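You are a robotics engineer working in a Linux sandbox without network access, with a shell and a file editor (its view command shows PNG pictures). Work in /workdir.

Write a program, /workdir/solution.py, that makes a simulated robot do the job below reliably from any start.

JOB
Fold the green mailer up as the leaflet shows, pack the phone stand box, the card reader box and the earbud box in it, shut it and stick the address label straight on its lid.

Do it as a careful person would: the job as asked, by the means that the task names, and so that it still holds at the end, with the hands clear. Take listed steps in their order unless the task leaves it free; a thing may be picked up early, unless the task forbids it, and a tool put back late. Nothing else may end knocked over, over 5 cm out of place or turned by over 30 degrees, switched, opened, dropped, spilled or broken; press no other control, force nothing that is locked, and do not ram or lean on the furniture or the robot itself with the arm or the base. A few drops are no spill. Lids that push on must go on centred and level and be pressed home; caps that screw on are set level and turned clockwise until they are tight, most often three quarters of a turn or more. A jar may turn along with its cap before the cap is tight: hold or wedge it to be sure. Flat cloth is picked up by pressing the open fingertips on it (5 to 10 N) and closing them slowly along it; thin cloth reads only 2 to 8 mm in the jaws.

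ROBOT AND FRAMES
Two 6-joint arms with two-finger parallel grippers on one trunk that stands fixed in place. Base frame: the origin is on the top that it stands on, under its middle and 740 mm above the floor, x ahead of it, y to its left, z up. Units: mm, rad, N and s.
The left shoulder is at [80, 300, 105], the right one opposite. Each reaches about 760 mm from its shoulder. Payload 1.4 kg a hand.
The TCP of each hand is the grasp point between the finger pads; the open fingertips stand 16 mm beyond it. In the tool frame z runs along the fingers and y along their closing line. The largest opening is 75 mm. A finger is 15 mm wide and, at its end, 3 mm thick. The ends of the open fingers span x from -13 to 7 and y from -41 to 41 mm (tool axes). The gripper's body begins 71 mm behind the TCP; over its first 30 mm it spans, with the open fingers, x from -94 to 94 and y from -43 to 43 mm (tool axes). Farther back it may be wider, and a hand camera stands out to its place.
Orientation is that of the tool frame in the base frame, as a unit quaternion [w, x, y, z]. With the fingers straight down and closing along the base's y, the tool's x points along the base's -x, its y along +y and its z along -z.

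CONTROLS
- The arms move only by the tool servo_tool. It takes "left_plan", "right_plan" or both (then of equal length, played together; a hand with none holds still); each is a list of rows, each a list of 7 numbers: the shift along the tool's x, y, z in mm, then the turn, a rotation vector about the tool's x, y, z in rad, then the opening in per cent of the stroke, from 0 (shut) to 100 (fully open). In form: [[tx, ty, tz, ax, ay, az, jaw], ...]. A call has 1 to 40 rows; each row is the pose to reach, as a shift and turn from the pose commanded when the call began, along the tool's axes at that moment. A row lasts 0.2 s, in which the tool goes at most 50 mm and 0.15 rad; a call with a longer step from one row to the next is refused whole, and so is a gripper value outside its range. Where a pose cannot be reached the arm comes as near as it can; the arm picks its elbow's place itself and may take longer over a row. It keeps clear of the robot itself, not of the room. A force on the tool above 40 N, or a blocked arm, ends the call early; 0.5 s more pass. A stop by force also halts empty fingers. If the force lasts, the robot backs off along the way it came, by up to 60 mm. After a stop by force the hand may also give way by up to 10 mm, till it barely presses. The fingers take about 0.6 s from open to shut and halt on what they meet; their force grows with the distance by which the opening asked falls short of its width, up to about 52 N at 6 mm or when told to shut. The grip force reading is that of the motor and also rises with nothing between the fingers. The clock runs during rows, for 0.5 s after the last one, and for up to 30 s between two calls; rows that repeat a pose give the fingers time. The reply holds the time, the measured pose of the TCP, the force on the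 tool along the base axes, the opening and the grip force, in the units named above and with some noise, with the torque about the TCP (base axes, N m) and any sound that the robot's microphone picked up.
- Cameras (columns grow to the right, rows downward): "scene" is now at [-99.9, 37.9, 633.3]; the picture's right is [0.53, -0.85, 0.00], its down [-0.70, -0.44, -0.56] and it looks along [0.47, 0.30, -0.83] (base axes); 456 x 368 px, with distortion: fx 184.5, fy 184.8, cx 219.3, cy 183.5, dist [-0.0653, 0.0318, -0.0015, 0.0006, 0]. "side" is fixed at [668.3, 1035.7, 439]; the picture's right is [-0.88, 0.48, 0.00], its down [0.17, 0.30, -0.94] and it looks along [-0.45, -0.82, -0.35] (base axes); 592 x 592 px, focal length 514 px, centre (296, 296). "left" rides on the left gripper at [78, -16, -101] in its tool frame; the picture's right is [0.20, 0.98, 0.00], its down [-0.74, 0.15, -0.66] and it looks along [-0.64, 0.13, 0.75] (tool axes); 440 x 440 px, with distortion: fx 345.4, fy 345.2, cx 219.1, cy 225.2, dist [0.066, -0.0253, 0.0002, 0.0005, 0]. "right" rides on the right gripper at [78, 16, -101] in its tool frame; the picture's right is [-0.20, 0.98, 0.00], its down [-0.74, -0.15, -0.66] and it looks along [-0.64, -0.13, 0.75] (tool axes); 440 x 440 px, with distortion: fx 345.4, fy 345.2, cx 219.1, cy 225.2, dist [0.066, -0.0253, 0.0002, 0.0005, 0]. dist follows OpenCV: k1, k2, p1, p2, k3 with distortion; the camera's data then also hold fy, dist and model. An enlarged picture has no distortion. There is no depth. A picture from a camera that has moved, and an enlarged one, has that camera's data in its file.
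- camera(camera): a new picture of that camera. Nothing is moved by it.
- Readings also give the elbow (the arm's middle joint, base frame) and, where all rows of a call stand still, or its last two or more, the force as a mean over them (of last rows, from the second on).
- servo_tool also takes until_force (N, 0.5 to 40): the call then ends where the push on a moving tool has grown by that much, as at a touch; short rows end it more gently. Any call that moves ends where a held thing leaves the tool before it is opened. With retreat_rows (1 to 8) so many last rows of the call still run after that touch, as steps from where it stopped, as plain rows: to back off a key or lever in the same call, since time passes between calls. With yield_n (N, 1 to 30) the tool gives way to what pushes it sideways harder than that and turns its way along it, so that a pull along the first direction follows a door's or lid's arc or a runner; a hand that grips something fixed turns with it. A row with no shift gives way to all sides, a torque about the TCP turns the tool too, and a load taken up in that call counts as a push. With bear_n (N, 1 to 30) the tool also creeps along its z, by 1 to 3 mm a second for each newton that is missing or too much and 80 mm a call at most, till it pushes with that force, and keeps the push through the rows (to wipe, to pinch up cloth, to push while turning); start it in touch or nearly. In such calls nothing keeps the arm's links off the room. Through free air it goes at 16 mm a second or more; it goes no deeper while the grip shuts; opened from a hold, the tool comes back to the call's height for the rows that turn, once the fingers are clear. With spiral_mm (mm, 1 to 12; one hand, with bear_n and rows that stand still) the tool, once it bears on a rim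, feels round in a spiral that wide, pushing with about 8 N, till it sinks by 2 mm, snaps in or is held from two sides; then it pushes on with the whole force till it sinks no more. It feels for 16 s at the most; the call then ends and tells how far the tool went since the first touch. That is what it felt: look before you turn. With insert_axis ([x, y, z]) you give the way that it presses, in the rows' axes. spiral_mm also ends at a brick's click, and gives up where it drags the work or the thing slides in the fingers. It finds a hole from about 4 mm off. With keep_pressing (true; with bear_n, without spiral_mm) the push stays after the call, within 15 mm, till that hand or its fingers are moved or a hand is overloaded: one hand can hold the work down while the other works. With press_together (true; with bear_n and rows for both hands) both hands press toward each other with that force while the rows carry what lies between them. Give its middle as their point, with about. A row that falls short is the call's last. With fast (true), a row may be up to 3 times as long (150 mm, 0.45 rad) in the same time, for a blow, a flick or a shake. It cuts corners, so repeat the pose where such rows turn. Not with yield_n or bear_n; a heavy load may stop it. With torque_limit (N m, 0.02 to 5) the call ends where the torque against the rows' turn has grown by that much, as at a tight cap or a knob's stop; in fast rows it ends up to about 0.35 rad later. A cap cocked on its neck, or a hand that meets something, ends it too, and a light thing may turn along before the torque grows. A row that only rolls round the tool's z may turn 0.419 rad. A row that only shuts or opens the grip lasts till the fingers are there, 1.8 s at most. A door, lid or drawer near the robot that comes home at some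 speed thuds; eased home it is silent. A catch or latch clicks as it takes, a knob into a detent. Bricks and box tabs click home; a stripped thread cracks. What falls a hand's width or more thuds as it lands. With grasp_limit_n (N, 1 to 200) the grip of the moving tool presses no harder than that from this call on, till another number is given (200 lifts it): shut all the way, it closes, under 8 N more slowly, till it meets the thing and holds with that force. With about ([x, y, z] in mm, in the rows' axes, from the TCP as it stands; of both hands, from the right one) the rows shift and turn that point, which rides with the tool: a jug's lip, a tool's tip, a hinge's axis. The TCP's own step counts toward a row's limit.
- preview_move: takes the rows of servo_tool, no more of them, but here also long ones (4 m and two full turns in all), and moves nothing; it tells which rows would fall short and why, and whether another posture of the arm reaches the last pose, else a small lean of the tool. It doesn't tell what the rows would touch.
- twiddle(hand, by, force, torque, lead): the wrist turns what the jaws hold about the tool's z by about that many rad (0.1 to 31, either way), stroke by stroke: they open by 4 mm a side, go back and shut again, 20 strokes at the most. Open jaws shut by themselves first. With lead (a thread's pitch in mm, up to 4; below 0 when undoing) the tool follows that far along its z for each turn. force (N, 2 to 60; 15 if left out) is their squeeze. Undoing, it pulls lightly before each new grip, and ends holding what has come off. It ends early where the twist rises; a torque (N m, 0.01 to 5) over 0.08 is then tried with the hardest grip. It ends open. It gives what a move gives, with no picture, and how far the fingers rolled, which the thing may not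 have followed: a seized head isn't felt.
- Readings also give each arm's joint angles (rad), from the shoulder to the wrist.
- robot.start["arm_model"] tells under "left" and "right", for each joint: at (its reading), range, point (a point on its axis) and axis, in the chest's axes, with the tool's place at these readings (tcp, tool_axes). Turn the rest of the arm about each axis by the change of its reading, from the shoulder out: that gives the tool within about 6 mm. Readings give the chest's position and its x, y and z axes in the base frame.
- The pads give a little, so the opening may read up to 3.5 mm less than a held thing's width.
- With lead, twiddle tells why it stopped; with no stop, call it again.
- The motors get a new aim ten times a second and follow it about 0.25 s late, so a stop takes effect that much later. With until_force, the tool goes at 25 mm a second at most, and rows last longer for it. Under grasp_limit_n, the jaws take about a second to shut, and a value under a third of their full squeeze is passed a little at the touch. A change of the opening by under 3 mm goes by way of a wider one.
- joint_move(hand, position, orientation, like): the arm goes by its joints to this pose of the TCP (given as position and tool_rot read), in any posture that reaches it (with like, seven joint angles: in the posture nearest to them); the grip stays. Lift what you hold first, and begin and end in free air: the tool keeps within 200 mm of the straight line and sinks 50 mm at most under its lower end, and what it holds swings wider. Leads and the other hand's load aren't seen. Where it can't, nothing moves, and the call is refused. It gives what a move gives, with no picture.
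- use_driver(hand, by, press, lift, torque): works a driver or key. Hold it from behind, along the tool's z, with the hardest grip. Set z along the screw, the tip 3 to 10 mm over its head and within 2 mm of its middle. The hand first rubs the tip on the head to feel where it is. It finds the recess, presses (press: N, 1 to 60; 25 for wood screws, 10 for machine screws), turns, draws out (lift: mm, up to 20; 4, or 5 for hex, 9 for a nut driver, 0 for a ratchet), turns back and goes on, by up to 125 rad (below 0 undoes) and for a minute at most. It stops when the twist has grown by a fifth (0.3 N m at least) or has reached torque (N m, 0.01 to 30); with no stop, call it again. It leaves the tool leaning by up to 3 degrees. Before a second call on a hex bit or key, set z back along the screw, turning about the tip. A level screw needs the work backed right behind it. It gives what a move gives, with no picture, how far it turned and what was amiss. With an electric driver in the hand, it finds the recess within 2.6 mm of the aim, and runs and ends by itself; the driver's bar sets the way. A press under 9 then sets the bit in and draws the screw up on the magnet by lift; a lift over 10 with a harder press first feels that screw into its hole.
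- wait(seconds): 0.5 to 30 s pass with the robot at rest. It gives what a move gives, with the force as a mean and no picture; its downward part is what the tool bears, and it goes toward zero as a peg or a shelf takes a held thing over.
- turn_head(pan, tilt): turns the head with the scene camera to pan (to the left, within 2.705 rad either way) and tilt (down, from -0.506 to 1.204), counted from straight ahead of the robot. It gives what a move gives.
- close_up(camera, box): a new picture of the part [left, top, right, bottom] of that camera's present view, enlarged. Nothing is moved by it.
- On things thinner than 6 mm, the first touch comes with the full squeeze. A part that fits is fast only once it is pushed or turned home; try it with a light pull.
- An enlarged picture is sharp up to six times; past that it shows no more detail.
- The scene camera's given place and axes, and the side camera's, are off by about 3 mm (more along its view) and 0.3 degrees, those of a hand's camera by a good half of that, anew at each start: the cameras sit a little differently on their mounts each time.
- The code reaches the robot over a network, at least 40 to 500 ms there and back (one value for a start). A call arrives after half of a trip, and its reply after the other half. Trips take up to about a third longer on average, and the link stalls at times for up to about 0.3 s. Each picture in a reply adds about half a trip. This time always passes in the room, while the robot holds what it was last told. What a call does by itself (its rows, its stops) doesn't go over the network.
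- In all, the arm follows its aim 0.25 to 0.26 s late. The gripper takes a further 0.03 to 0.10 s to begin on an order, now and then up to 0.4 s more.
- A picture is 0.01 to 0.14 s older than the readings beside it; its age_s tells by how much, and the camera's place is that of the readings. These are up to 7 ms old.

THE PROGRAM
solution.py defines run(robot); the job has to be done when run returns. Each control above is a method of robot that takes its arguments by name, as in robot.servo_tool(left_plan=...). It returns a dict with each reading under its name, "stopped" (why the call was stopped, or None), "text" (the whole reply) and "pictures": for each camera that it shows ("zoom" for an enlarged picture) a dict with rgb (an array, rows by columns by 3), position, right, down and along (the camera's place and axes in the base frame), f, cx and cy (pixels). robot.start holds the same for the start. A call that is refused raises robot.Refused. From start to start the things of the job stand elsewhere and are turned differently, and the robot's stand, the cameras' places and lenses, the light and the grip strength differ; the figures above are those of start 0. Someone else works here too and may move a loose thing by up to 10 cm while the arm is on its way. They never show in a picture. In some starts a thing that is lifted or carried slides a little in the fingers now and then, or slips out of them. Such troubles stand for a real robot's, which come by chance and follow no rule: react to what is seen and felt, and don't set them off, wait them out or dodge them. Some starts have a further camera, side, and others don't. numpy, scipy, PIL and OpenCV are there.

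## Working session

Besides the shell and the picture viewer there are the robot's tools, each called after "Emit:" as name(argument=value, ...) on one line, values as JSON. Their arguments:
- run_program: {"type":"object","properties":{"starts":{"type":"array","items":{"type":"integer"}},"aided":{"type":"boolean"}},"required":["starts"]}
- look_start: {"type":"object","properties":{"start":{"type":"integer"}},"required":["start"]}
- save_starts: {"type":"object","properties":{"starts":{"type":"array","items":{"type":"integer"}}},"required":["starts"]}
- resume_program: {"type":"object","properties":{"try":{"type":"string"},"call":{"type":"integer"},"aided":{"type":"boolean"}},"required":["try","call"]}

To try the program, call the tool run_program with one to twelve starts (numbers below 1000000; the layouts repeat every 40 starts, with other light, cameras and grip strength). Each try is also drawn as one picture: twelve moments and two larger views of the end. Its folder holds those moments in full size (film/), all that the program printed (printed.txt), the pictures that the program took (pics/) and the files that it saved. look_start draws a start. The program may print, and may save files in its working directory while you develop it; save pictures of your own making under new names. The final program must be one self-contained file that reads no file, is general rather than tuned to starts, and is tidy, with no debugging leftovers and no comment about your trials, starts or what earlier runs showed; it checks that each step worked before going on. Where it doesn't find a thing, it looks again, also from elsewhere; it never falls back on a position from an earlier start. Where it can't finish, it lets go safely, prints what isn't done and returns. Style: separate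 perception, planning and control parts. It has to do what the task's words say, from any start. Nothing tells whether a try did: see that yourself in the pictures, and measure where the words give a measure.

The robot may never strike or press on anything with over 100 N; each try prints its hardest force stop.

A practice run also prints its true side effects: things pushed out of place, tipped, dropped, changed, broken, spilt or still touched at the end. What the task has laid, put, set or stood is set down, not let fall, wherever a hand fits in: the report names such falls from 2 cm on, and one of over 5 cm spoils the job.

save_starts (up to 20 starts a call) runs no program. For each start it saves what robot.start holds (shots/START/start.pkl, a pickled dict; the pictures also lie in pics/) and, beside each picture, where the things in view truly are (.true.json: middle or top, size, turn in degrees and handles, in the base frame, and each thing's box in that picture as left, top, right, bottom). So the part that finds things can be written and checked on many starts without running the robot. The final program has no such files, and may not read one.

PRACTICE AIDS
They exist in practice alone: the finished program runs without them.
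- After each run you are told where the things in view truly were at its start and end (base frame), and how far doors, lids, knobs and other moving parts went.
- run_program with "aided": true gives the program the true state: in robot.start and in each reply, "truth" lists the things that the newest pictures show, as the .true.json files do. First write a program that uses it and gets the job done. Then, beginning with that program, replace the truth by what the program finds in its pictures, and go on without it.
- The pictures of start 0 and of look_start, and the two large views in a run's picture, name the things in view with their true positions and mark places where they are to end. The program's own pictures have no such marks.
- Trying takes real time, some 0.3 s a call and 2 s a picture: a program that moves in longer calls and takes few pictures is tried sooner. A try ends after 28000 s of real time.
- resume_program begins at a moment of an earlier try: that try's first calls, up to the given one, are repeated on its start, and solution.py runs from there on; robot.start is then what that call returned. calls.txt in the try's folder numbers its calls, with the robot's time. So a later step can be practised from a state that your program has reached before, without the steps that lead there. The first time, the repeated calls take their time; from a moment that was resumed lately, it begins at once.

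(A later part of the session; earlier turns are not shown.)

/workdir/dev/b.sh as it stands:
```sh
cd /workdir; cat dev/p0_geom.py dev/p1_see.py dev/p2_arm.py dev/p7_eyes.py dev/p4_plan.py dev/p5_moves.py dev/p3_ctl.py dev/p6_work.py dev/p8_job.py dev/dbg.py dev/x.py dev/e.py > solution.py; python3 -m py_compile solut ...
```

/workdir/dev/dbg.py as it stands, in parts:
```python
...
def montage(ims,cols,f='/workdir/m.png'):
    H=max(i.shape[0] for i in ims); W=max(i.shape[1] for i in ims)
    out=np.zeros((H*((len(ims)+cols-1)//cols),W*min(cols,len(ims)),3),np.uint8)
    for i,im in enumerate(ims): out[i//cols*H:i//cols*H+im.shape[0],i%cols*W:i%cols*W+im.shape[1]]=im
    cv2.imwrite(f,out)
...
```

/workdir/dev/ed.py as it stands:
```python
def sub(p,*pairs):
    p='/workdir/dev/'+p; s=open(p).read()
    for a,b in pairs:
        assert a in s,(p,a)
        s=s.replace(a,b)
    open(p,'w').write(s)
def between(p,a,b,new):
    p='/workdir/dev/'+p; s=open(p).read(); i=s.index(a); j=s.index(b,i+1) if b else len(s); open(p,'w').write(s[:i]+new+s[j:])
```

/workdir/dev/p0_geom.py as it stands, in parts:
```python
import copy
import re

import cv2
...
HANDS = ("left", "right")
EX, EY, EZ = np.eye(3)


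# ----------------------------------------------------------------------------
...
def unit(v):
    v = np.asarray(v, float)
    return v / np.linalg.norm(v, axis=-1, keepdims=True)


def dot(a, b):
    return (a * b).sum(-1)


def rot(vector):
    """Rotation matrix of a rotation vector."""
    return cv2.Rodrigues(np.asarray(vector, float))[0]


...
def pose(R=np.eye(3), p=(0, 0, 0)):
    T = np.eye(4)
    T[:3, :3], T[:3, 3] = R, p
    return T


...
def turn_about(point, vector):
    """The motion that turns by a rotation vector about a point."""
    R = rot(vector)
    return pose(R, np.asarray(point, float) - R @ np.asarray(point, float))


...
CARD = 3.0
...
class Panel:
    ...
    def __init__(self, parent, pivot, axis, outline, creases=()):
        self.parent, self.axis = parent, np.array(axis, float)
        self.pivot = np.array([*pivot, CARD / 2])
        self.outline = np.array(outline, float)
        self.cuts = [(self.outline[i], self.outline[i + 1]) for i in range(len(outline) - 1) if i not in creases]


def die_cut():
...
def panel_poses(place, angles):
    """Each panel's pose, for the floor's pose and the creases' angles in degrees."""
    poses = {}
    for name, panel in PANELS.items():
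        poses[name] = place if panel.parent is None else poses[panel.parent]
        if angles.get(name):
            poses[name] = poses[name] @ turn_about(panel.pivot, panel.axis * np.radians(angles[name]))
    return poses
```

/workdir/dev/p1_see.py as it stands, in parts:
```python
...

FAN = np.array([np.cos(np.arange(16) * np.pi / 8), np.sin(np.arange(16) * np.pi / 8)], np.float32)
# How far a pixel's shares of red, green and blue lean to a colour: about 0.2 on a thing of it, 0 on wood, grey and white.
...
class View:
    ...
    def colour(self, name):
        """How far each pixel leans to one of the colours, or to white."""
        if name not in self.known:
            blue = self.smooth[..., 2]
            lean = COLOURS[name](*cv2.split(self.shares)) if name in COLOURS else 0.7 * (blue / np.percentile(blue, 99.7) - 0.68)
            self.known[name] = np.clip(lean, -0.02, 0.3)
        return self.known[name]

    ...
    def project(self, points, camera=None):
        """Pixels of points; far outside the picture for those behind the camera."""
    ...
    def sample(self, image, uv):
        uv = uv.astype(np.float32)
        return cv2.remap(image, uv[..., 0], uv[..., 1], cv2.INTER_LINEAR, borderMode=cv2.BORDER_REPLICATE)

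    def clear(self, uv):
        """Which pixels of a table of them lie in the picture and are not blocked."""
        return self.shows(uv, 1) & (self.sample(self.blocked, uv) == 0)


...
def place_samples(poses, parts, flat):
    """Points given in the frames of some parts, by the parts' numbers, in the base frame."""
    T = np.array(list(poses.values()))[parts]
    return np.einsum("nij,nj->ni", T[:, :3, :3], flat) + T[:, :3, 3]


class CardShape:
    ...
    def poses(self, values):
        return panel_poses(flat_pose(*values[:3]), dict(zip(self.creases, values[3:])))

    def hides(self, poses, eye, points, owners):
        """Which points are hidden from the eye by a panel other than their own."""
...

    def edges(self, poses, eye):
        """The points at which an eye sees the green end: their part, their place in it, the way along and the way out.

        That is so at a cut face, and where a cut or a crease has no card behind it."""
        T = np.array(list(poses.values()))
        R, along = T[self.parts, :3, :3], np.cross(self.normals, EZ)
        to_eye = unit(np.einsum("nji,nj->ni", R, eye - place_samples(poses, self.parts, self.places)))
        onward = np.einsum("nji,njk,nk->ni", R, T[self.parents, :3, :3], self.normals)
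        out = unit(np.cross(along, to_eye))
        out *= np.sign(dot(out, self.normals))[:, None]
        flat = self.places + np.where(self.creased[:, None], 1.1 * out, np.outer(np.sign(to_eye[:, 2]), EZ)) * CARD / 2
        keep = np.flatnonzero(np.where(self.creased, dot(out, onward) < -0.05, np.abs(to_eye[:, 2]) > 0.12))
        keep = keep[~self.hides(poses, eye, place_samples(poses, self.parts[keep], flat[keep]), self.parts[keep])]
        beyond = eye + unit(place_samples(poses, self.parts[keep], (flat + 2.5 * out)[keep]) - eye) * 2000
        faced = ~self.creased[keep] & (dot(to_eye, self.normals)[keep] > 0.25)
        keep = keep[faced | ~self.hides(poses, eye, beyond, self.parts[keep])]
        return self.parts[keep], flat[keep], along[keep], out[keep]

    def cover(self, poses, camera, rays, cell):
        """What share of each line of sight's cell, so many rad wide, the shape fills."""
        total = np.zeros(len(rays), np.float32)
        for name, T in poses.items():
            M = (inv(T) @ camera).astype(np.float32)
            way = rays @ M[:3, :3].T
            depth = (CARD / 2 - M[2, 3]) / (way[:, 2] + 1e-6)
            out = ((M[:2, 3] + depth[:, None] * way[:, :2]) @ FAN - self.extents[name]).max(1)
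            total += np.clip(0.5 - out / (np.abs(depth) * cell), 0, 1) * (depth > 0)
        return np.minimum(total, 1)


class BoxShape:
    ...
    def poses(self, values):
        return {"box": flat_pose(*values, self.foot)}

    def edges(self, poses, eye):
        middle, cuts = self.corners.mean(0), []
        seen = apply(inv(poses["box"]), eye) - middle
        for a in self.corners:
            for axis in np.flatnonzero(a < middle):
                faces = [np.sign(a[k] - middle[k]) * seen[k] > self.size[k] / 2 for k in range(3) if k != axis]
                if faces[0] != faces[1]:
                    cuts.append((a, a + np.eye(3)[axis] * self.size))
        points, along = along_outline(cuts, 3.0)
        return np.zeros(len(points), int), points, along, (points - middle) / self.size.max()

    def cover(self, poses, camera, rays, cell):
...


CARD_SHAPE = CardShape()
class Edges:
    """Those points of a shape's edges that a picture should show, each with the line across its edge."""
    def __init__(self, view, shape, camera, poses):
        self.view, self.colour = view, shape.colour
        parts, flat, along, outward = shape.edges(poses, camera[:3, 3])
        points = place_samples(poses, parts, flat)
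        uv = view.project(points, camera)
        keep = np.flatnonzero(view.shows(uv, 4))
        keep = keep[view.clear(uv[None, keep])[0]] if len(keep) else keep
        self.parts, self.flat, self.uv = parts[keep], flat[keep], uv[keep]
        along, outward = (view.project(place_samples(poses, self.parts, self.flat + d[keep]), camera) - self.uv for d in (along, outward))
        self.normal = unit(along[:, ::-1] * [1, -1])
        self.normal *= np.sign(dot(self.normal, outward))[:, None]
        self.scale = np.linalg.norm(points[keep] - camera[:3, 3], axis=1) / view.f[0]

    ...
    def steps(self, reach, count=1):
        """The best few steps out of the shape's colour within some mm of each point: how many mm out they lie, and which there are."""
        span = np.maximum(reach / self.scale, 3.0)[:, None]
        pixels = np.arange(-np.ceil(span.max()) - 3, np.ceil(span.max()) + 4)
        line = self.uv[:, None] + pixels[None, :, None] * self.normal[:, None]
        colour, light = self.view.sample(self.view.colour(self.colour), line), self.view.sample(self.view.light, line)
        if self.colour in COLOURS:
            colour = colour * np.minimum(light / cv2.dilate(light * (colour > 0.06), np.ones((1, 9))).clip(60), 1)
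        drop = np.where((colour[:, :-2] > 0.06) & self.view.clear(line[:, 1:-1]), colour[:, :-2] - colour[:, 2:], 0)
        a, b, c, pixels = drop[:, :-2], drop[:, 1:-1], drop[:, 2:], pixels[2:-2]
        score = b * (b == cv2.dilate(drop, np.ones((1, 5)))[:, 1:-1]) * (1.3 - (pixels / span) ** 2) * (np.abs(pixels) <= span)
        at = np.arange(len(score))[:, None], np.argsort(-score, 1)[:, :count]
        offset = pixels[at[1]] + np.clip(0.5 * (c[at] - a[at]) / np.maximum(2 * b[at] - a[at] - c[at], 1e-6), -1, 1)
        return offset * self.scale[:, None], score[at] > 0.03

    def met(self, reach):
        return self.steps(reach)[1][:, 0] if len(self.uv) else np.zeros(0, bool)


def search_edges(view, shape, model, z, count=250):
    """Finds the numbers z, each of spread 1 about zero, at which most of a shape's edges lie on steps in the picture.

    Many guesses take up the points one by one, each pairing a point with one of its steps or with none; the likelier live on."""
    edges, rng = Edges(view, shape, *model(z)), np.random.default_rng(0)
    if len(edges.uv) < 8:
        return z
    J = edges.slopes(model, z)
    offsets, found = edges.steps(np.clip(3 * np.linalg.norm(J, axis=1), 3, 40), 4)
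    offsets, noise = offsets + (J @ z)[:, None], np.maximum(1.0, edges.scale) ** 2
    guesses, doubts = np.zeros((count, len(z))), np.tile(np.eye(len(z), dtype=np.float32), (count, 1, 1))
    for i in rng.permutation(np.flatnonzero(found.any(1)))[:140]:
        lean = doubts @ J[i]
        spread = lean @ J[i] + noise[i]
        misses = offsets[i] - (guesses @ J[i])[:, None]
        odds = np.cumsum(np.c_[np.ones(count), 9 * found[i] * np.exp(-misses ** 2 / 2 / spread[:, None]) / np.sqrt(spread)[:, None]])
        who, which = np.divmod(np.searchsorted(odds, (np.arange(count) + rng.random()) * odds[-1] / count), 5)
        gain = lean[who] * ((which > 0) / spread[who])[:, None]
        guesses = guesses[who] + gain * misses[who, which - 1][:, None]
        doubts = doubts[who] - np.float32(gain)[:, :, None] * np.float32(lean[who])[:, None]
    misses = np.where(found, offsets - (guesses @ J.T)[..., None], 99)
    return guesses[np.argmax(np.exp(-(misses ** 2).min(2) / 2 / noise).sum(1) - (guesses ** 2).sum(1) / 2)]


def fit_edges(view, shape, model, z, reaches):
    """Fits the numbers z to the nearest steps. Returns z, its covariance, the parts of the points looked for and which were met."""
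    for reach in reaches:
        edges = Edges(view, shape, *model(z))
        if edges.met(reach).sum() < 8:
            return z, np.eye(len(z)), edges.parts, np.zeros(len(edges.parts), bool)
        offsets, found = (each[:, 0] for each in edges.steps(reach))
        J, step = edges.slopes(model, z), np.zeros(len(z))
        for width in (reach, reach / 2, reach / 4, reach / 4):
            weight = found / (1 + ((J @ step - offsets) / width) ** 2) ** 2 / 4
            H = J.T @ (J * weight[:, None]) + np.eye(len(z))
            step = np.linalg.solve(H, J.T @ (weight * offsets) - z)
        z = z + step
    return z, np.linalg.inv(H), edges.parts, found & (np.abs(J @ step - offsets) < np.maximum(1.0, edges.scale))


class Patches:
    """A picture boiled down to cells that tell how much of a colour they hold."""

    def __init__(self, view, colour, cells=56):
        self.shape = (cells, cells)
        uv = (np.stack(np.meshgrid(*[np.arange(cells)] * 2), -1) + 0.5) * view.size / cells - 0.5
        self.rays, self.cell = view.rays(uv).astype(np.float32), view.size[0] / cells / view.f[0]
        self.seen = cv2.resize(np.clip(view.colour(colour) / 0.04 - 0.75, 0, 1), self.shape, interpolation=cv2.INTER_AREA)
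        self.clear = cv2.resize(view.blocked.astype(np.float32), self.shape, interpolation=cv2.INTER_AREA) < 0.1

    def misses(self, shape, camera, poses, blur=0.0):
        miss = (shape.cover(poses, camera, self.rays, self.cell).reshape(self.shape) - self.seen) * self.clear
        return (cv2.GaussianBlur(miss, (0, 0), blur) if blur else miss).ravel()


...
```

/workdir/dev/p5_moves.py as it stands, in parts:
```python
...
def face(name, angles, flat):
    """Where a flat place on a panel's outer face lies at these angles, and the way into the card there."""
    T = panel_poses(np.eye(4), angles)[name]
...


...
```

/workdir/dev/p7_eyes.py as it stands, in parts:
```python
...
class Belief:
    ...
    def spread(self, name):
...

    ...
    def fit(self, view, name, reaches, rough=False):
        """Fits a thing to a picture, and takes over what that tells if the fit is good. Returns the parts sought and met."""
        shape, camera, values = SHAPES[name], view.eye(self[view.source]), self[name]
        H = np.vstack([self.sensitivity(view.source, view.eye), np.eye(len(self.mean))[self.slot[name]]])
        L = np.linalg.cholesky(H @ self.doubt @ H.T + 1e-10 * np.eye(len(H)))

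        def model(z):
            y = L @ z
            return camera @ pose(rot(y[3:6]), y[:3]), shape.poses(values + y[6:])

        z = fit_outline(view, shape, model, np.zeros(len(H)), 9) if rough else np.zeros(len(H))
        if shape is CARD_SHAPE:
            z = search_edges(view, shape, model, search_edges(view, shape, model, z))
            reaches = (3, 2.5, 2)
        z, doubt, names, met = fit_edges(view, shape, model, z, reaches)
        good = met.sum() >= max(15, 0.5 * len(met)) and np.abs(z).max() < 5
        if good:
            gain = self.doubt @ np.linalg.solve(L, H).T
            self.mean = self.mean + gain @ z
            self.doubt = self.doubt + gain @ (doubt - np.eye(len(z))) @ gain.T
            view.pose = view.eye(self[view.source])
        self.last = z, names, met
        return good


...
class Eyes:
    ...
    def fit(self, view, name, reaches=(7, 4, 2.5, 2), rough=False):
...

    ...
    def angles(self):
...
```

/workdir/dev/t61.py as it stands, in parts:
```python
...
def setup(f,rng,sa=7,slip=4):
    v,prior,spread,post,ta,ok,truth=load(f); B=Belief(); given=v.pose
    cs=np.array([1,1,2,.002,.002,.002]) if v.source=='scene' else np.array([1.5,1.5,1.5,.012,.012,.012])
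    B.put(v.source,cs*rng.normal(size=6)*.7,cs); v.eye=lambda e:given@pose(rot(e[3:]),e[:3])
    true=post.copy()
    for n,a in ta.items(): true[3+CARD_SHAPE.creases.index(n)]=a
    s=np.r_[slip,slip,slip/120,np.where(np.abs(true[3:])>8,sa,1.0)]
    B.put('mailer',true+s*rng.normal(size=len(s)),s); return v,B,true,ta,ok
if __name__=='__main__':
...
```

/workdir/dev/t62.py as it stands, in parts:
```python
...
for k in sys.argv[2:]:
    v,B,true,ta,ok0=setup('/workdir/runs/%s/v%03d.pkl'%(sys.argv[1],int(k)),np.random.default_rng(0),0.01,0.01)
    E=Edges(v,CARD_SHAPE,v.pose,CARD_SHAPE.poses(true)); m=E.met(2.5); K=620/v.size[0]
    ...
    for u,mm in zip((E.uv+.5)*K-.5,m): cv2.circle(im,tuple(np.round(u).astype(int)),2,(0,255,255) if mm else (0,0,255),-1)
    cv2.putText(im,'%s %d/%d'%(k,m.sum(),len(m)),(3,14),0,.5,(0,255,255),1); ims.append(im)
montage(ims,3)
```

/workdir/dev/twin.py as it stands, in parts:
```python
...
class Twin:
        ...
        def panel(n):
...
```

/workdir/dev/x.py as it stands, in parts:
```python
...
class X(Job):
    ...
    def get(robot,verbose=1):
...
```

View /workdir/m.png

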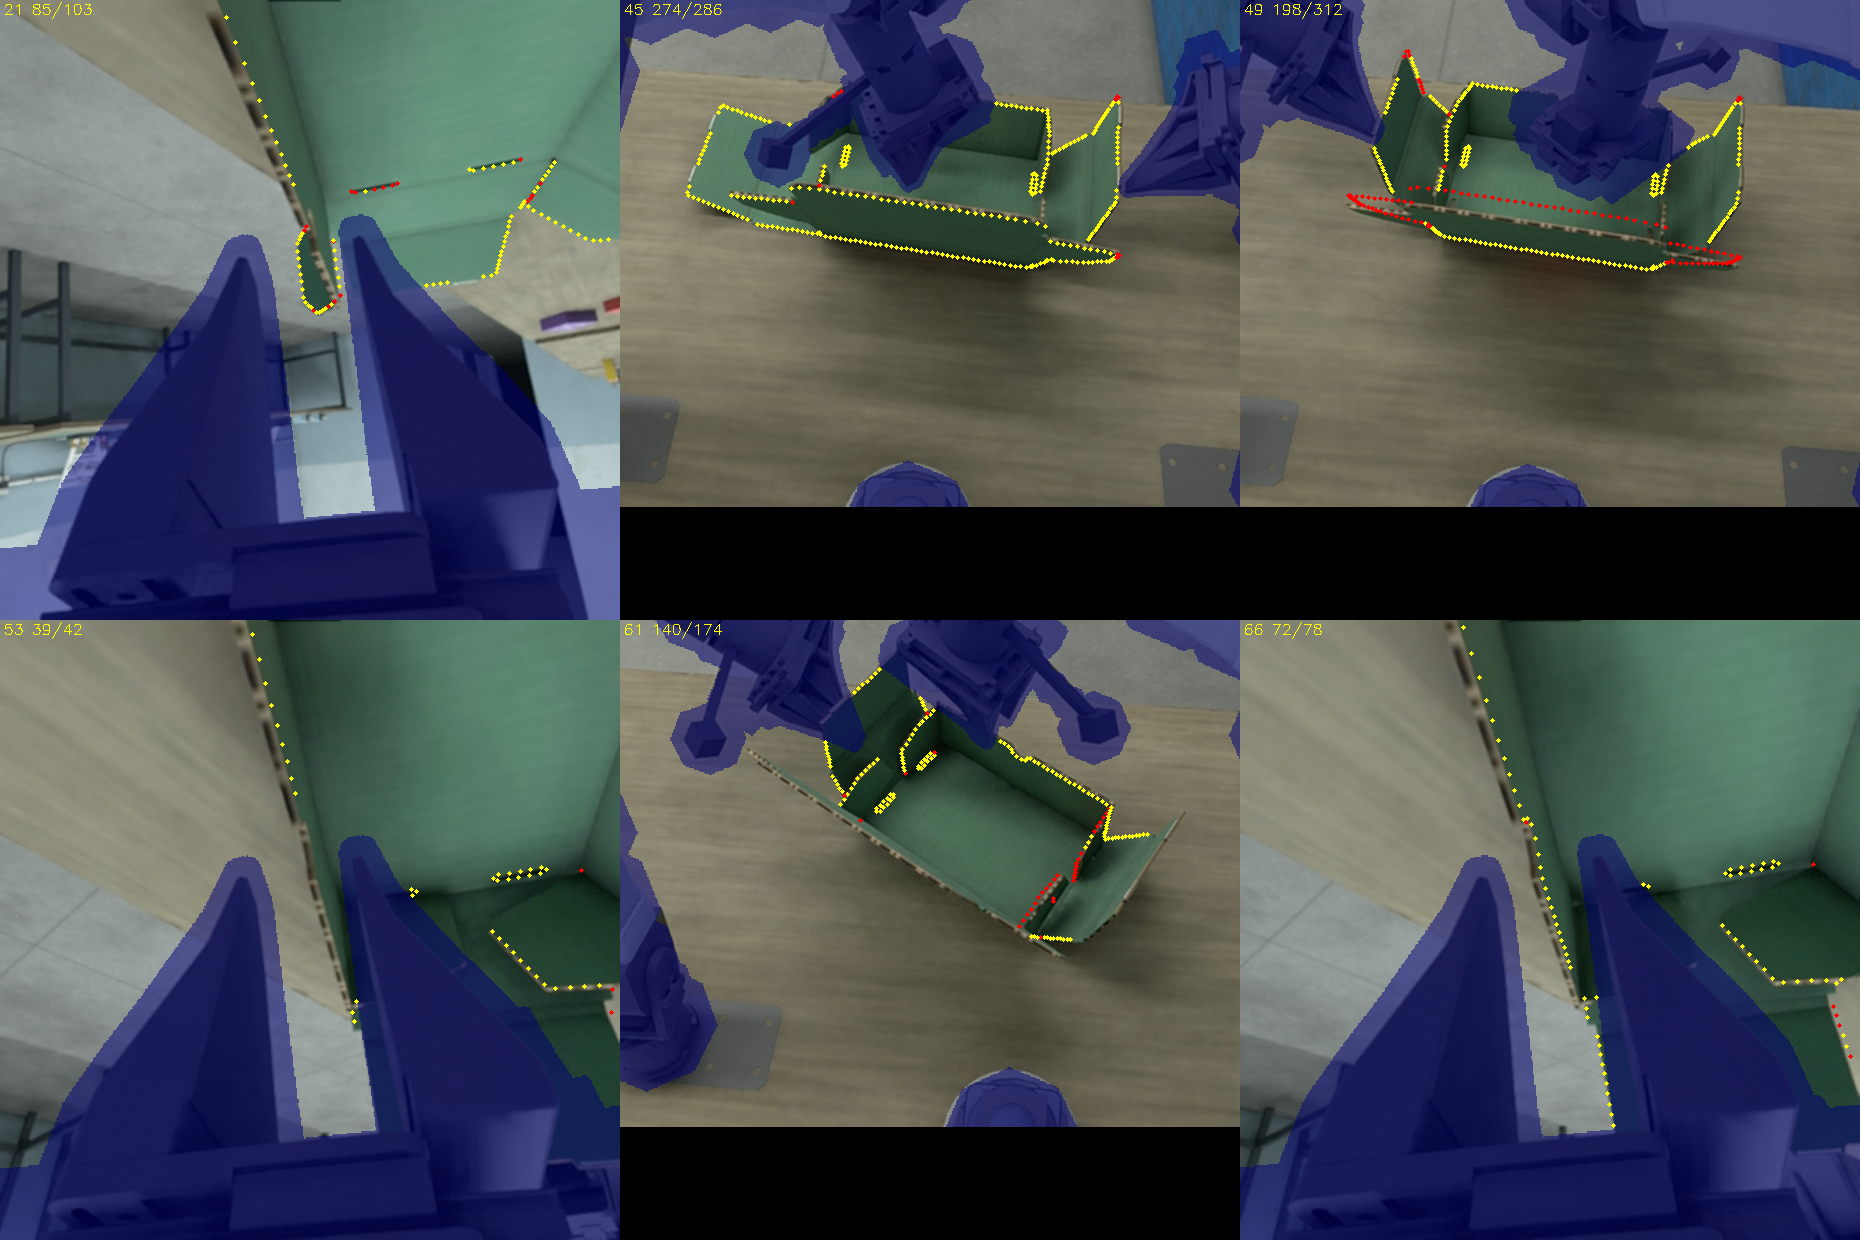

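```bash
cd /workdir; cat > dev/e1.py <<'E'
from ed import *
sub('p7_eyes.py',('''        if shape is CARD_SHAPE:
            z = search_edges(view, shape, model, search_edges(view, shape, model, z))
            reaches = (3, 2.5, 2)
        z, doubt, names, met = fit_edges(view, shape, model, z, reaches)
''','''        z, doubt, names, met = (best_fit(view, shape, model, z) if shape is CARD_SHAPE else fit_edges(view, shape, model, z, reaches))
'''))
sub('p1_see.py',('def search_edges(view, shape, model, z, count=250):','def search_edges(view, shape, model, z, rng, count=COUNT):'),
('    edges, rng = Edges(view, shape, *model(z)), np.random.default_rng(0)\n','    edges = Edges(view, shape, *model(z))\n'),
('class Patches:','''def best_fit(view, shape, model, first, tries=TRIES):
    """The best of some fits. Which edges show depends on the guess, so they begin from different ones."""
    rng, best = np.random.default_rng(0), (-np.inf, None)
    for i in range(tries):
        z = first if i == 0 else best[1][0] + rng.normal(0, 0.8, len(first)) @ best[1][1] if i % 2 else first + rng.normal(0, 1, len(first))
        for _ in range(2):
            z = search_edges(view, shape, model, z, rng)
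        z, doubt, parts, met = fit = fit_edges(view, shape, model, z, (3, 2))
        score = met.sum() - 0.7 * (~met).sum() - z @ z / 2
        if score > best[0]:
            best = score, fit
        if best[1][3].sum() > ENOUGH * len(best[1][3]) - 3:
            break
    return best[1]


class Patches:'''),
('FAN = np','import os; COUNT,TRIES,ENOUGH,EDGEON=eval(os.environ.get("PP","250,5,0.8,0.12"))\nFAN = np'),('np.abs(to_eye[:, 2]) > 0.12','np.abs(to_eye[:, 2]) > EDGEON'),
("best[1][0] + rng.normal(0, 0.8, len(first)) @ best[1][1] if i % 2 else first + rng.normal(0, 1, len(first))","best[1][0] if i % 2 else first + rng.normal(0, 1, len(first))"))
E
cd dev; python3 e1.py; cd ..; export MALLOC_TRIM_THRESHOLD_=1000000000 MALLOC_MMAP_THRESHOLD_=1000000000; (PP=250,5,0.8,0.05 python3 dev/t61.py '058_start25' 0 > /tmp/a1 &  PP=250,5,0.8,0.12 python3 -m cProfile -s tottime dev/t61.py '058_start25' 0 > /tmp/a2; wait); cat /tmp/a1; grep -A16 ' good ' /tmp/a2 | cut -c1-130
```

```text
start25/v025 left True True 30/53 [5. 2.] -2.3
start25/v031 right True True 82/119 [-2.  9.] 0.4
start25/v047 left True True 71/87 [ 1. -6.] 0.3
start25/v051 right False True 25/48 [-3. -5.] -0.5
start25/v052 scene True False 137/377 [-0. -2.] -3.3
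start25/v053 right True True 35/46 [1. 6.] 0.5
start25/v054 right False True 35/63 [-6.  1.] -0.4 front ear+ 88(14>18 s4.2)
start25/v057 right False False 36/77 [3. 2.] 1.4
start25/v058 scene True False 101/204 [-5. -0.] 3.0
start25/v060 right False True 51/78 [-1. -5.] -0.4 back ear+ 87(5>12 s2.4)
start25/v061 scene True False 104/219 [2. 3.] -1.1
start25/v064 scene True False 131/278 [-2.  3.] 0.7
start25/v065 scene True False 125/272 [5. 2.] 0.6
start25/v068 scene True False 151/349 [-6.  1.] -1.6
start25/v071 scene True True 162/191 [ 5. -0.] 0.0
start25/v073 left True True 58/73 [ 6. -0.] 0.6
73 good 66 bad 2 0.79s
73 good 63 bad 2 0.89s
         9745311 function calls (9730573 primitive calls) in 71.075 seconds

   Ordered by: internal time

   ncalls  tottime  percall  cumtime  percall filename:lineno(function)
      390   22.454    0.058   45.657    0.117 p1_see:262(search_edges)
   366102   14.275    0.000   14.275    0.000 {Rodrigues}
     3261    3.342    0.001    9.172    0.003 p1_see:147(hides)
    20301    3.114    0.000   23.403    0.001 p0_geom:156(panel_poses)
   324818    3.045    0.000   20.128    0.000 p0_geom:52(turn_about)
   448526    2.393    0.000    3.216    0.000 _twodim_base_impl.py:176(eye)
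   128934    1.649    0.000    1.649    0.000 {method 'reduce' of 'numpy.ufunc' objects}
    23541    1.649    0.000    2.697    0.000 p1_see:66(project)
    55582    1.622    0.000    3.272    0.000 p0_geom:88(inside)
   445512    1.598    0.000    4.789    0.000 p0_geom:34(pose)
   136473    1.089    0.000    1.147    0.000 p0_geom:44(apply)
```

```bash
cd /workdir; cat > dev/t63.py <<'E'
from t61 import *
ims=[]
for k in sys.argv[2:]:
    v,B,true,ta,ok0=setup('/workdir/runs/%s/v%03d.pkl'%(sys.argv[1],int(k)),np.random.default_rng(1))
    p0=B['mailer'].copy(); s0=B.spread('mailer'); ok=B.fit(v,'mailer',None); z,parts,met=B.last
    res=p0+z[6:]*s0
    print(k,ok,met.sum(),len(met),' '.join('%s %.0f/%.0f/%.0f'%(c,true[3+i],p0[3+i],res[3+i]) for i,c in enumerate(CARD_SHAPE.creases) if s0[3+i]>2), 'notruth',[c for c in CARD_SHAPE.creases if c not in ta])
    for val in (res,):
        E=Edges(v,CARD_SHAPE,v.pose,CARD_SHAPE.poses(val)); m=E.met(2.5); K=620/v.size[0]
        im=cv2.resize((255*(v.rgb[:,:,::-1]/255.)**0.7).astype(np.uint8),None,fx=K,fy=K,interpolation=cv2.INTER_CUBIC)
        b=cv2.resize(v.blocked,im.shape[1::-1])>0; im[b]=im[b]//2+[60,0,0]
        for u,mm in zip((E.uv+.5)*K-.5,m): cv2.circle(im,tuple(np.round(u).astype(int)),2,(0,255,255) if mm else (0,0,255),-1)
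        cv2.putText(im,'%s %d/%d'%(k,m.sum(),len(m)),(3,14),0,.5,(0,255,255),1); ims.append(im[:500])
montage(ims,3)
E
PP=250,5,0.8,0.05 python3 dev/t63.py 058_start25 52 58 61 64 65 68
```

```text
52 True 200 290 front 90/92/90 back 67/68/67 front ear+ 88/87/90 back ear+ 87/84/89 outer+ 64/68/65 inner+ 25/23/25 front ear- 87/85/83 back ear- 89/89/86 outer- 53/51/52 inner- 23/30/31 notruth ['lid', 'tuck', 'back ear-', 'top-', 'inner-', 'wing-']
58 True 160 214 front 90/92/90 back 68/68/69 front ear+ 88/87/91 back ear+ 87/84/89 outer+ 63/68/65 inner+ 25/23/24 front ear- 87/85/83 back ear- 89/89/86 outer- 52/50/49 inner- 23/30/25 notruth ['tuck', 'back ear-', 'outer-', 'top-', 'inner-', 'wing-']
61 True 174 253 front 90/92/89 back 68/69/69 front ear+ 88/87/90 back ear+ 87/84/88 outer+ 66/70/69 inner+ 25/23/20 front ear- 87/85/83 back ear- 89/89/85 outer- 52/50/48 inner- 23/30/25 notruth ['tuck', 'back ear-', 'outer-', 'top-', 'inner-', 'wing-']
64 True 155 218 front 89/91/88 back 69/69/69 front ear+ 88/86/89 back ear+ 87/84/88 outer+ 66/70/68 inner+ 25/23/24 front ear- 87/85/82 back ear- 89/89/85 outer- 52/50/48 inner- 23/30/25 notruth ['lid', 'tuck', 'back ear-', 'top-', 'inner-', 'wing-']
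65 True 147 223 front 89/91/95 back 69/69/70 front ear+ 86/85/87 back ear+ 87/84/88 outer+ 55/59/57 inner+ 25/23/23 front ear- 86/85/83 back ear- 89/89/87 outer- 52/50/50 inner- 23/30/30 notruth ['tuck', 'back ear-', 'outer-', 'top-', 'inner-', 'wing-']
68 True 166 254 front 90/92/89 back 69/69/70 front ear+ 87/86/89 back ear+ 87/84/88 outer+ 57/61/60 inner+ 25/23/23 front ear- 87/85/83 back ear- 89/89/87 outer- 51/49/51 inner- 23/30/28 notruth ['lid', 'tuck', 'back ear-', 'top-', 'inner-', 'wing-']
```

View /workdir/m.png

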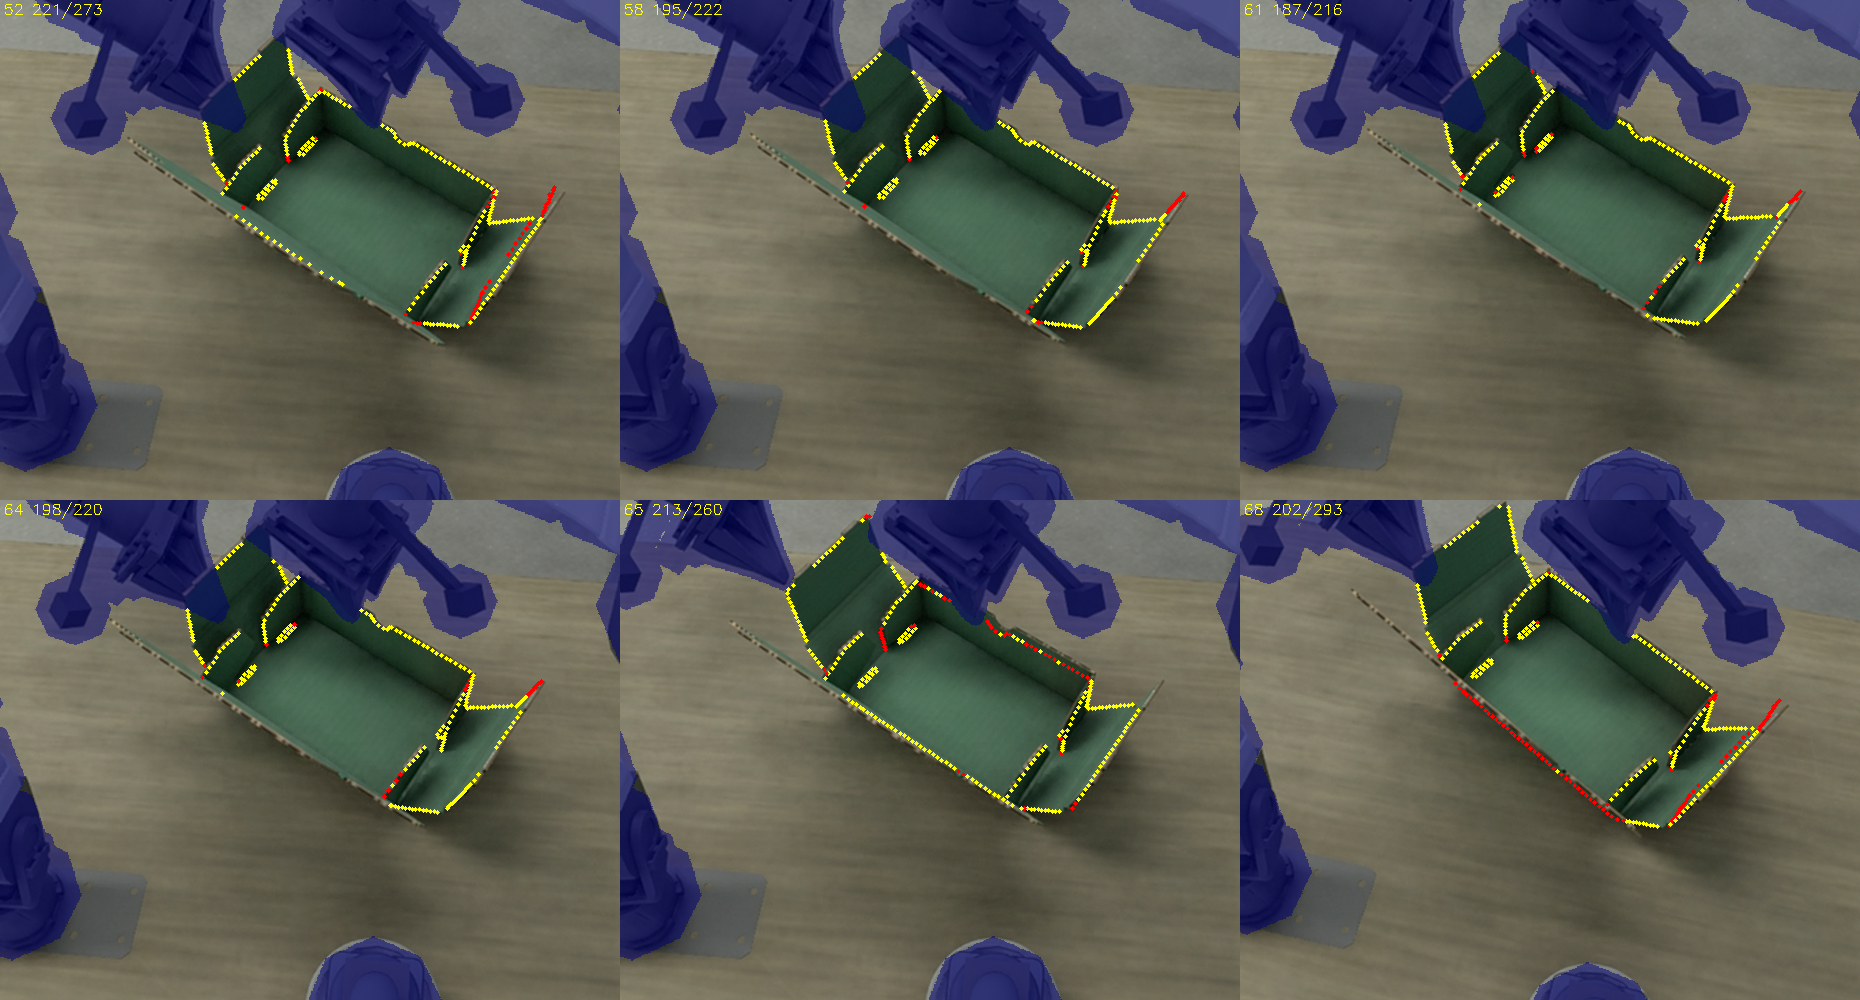

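```bash
cd /workdir; cat > dev/e1.py <<'E'
from ed import *
sub('p0_geom.py',('''    return cv2.Rodrigues(np.asarray(vector, float))[0]
''','''    x, y, z = map(float, vector)
    angle, K = math.sqrt(x * x + y * y + z * z) + 1e-12, np.array([[0, -z, y], [z, 0, -x], [-y, x, 0]])
    return IDENTITY[:3, :3] + math.sin(angle) / angle * K + 2 * (math.sin(angle / 2) / angle) ** 2 * (K @ K)
'''),('import copy\n','import copy\nimport math\n'),('EX, EY, EZ = np.eye(3)\n','EX, EY, EZ = np.eye(3)\nIDENTITY = np.eye(4)\n'),
('    T = np.eye(4)\n    T[:3, :3], T[:3, 3] = R, p','    T = IDENTITY.copy()\n    T[:3, :3], T[:3, 3] = R, p'),
('''        self.outline = np.array(outline, float)
''','''        self.outline = np.array(outline, float)
        half, quarter = (turn_about(self.pivot, self.axis * angle) - IDENTITY for angle in (np.pi, np.pi / 2))
        self.sine, self.versine = quarter - half / 2, half / 2
'''),
('''            poses[name] = poses[name] @ turn_about(panel.pivot, panel.axis * np.radians(angles[name]))''',
'''            angle = math.radians(angles[name])
            poses[name] = poses[name] @ (IDENTITY + math.sin(angle) * panel.sine + (1 - math.cos(angle)) * panel.versine)'''))
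between('p1_see.py','    guesses, doubts = np.zeros((count','def fit_edges','''    U, sizes, ways = np.linalg.svd(J, full_matrices=False)
    J, ways = np.float32(U * sizes)[:, sizes > 1], ways[sizes > 1]
    guesses, doubts = np.zeros((count, len(ways))), np.tile(np.eye(len(ways), dtype=np.float32), (count, 1, 1))
    for i in rng.permutation(np.flatnonzero(found.any(1)))[:140]:
        lean = (doubts.reshape(-1, len(ways)) @ J[i]).reshape(count, -1)
        spread = lean @ J[i] + noise[i]
        misses = offsets[i] - (guesses @ J[i])[:, None]
        odds = np.cumsum(np.c_[np.ones(count), 9 * found[i] * np.exp(-misses ** 2 / 2 / spread[:, None]) / np.sqrt(spread)[:, None]])
        who, which = np.divmod(np.searchsorted(odds, (np.arange(count) + rng.random()) * odds[-1] / count), 5)
        gain = lean[who] * np.float32((which > 0) / spread[who])[:, None]
        guesses = guesses[who] + gain * misses[who, which - 1][:, None]
        doubts = doubts[who] - np.einsum("ni,nj->nij", gain, lean[who])
    misses = np.where(found, offsets - (guesses[::5] @ J.T)[..., None], 99)
    return guesses[5 * np.argmax(np.exp(-(misses ** 2).min(2) / 2 / noise).sum(1) - (guesses[::5] ** 2).sum(1) / 2)] @ ways


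''')
sub('t61.py',("    s=np.r_[slip,slip,slip/120,np.where(np.abs(true[3:])>8,sa,1.0)]\n","    up=np.abs(true[3:])>8; s=np.r_[slip,slip,slip/120,np.where(up,sa*.4,sa*.15)]\n    if up.any(): s[3+rng.choice(np.flatnonzero(up),2)]=sa\n"),('sa=7','sa=8'))
E
cd dev; python3 e1.py; cd ..; export MALLOC_TRIM_THRESHOLD_=1000000000 MALLOC_MMAP_THRESHOLD_=1000000000; (PP=250,6,0.75,0.08 python3 dev/t61.py '058_start25' 0 > /tmp/a1 &  PP=250,6,0.75,0.08 python3 dev/t61.py '058_start25' 1 > /tmp/a2; wait); cat /tmp/a1 /tmp/a2
```

```text
start25/v009 scene True True 253/330 [1. 3.] -0.0 front 70(18>10 s1.1)
start25/v012 right True True 24/42 [-3. -2.] -0.4 inner- 22(-12>-12 s3.1)
start25/v018 right True True 91/106 [2. 5.] 0.0
start25/v024 left True True 32/44 [-5. -0.] -1.8
start25/v025 left True True 33/57 [ 1. -8.] -0.3
start25/v034 right True True 58/66 [ 5. -0.] -1.5
start25/v043 right True False 19/40 [ 2. 11.] 4.3
start25/v051 right False True 41/75 [-7. -4.] -0.0
start25/v052 scene True False 166/340 [-0. -7.] -0.8
start25/v054 right False False 36/75 [-1. -1.] -2.5
start25/v055 scene True False 143/306 [6. 3.] 1.1
start25/v057 right False False 22/66 [-7.  4.] -0.6
start25/v058 scene True False 128/298 [-1.  2.] 1.6
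start25/v060 right False True 51/68 [-6. -7.] 1.1
start25/v062 right True True 37/73 [-0.  5.] 0.7
start25/v064 scene True False 122/339 [-2.  5.] 3.5
start25/v068 scene True False 100/224 [3. 3.] -0.2
start25/v070 left True True 99/132 [ 1. -7.] 0.2
73 good 65 bad 2 0.33s
start25/v008 right True True 46/47 [-4.  8.] 1.3
start25/v014 left True True 41/43 [-7.  3.] -2.1
start25/v024 left True True 27/38 [ 2. -6.] -1.3
start25/v025 left True False 26/54 [-3.  2.] -0.6
start25/v028 right True True 124/187 [-5. -3.] 0.5
start25/v046 right False True 60/67 [-4.  5.] 0.0 front ear- 87(-9>-10 s2.2)
start25/v050 right True True 49/74 [ 5. -5.] 0.4
start25/v051 right False False 17/46 [-0. -1.] 1.1
start25/v053 right True False 31/73 [0. 4.] -2.3
start25/v054 right False True 63/78 [ -6. -14.] 0.5
start25/v055 scene True False 107/264 [ 4. -5.] -1.1
start25/v057 right False False 31/71 [9. 3.] 1.1
start25/v059 right True True 68/81 [5. 3.] 0.4
start25/v061 scene True True 104/205 [-1. -3.] 1.2 back 68(22>26 s1.1)
start25/v063 right True True 62/75 [-2. -5.] -0.5
start25/v065 scene True False 146/306 [1. 1.] 0.7
start25/v072 right True True 40/52 [ 1. -5.] 1.5
73 good 67 bad 2 0.30s
```

```bash
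cd /workdir; cat > dev/e1.py <<'E'
from ed import *
between('p1_see.py','    def edges(self, poses, eye):\n        """The points at which','    def cover(self, poses, camera, rays, cell):\n        """What','''    def edges(self, poses, eye):
        """The points of edges that an eye can tell: their part, their place in it, the ways along and out, and which are seen end on.

        The green ends at a cut face, and where a cut or a crease has no card behind it. A panel seen end on shows its striped cut face."""
        T = np.array(list(poses.values()))
        R, along = T[self.parts, :3, :3], np.cross(self.normals, EZ)
        to_eye = unit(np.einsum("nji,nj->ni", R, eye - place_samples(poses, self.parts, self.places)))
        onward = np.einsum("nji,njk,nk->ni", R, T[self.parents, :3, :3], self.normals)
        out = unit(np.cross(along, to_eye))
        out *= np.sign(dot(out, self.normals))[:, None]
        faced = dot(to_eye, self.normals) * ~self.creased
        end_on = (faced > 0.5) & (np.abs(to_eye[:, 2]) < ENDON)
        flat = self.places + np.where(self.creased[:, None], 1.1 * out, np.outer(np.sign(to_eye[:, 2]) * ~end_on, EZ)) * CARD / 2
        keep = np.flatnonzero(end_on | (np.abs(to_eye[:, 2]) > EDGEON) & (~self.creased | (dot(out, onward) < -0.1)))
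        keep = keep[~self.hides(poses, eye, place_samples(poses, self.parts[keep], flat[keep]), self.parts[keep])]
        beyond = eye + unit(place_samples(poses, self.parts[keep], (flat + 2.5 * out)[keep]) - eye) * 2000
        keep = keep[(faced[keep] > 0.25) | ~self.hides(poses, eye, beyond, self.parts[keep])]
        return self.parts[keep], flat[keep], along[keep], out[keep], end_on[keep]

''')
sub('p1_see.py',('points, along, (points - middle) / self.size.max()','points, along, (points - middle) / self.size.max(), np.zeros(len(points), bool)'),
('parts, flat, along, outward = shape.edges','parts, flat, along, outward, end_on = shape.edges'),
('self.parts, self.flat, self.uv = parts[keep], flat[keep], uv[keep]','self.parts, self.flat, self.uv, self.end_on = parts[keep], flat[keep], uv[keep], end_on[keep]'),
('''        along, outward = (view.project(place_samples(poses, self.parts, self.flat + d[keep]), camera) - self.uv for d in (along, outward))
        self.normal = unit(along[:, ::-1] * [1, -1])
''','''        self.along, outward = (view.project(place_samples(poses, self.parts, self.flat + d[keep]), camera) - self.uv for d in (along, outward))
        self.normal = unit(self.along[:, ::-1] * [1, -1])
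'''),
('''        a, b, c, pixels = drop''','''        if self.end_on.any():
            drop[self.end_on] = self.stripes(line[self.end_on])[:, 1:-1]
        a, b, c, pixels = drop'''),
('''    def met(self''','''    def stripes(self, line):
        """How much the lines across cut faces that are seen end on look striped."""
        beside = [line + mm * self.along[self.end_on, None] for mm in np.arange(-6, 7, 1.5)]
        light, green = (np.array([self.view.sample(image, each) for each in beside]) for image in (self.view.light, self.view.colour("green")))
        contrast = np.abs(np.diff(light, axis=0)).mean(0) / light.mean(0) * np.clip(2 - green.max(0) / 0.06, 0, 1)
        return cv2.GaussianBlur(np.float32(STRIPE * contrast * self.view.clear(line)), (5, 1), 0)

    def met(self'''),('COUNT,TRIES,ENOUGH,EDGEON=eval(os.environ.get("PP","250,5,0.8,0.12"))','COUNT,TRIES,ENOUGH,EDGEON,ENDON,STRIPE=eval(os.environ.get("PP","250,6,0.75,0.1,0.3,0.6"))'))
E
cd dev; python3 e1.py; cd ..; python3 dev/t62.py 058_start25 21 45 61 53 64 66
```

```text
(no output)
```

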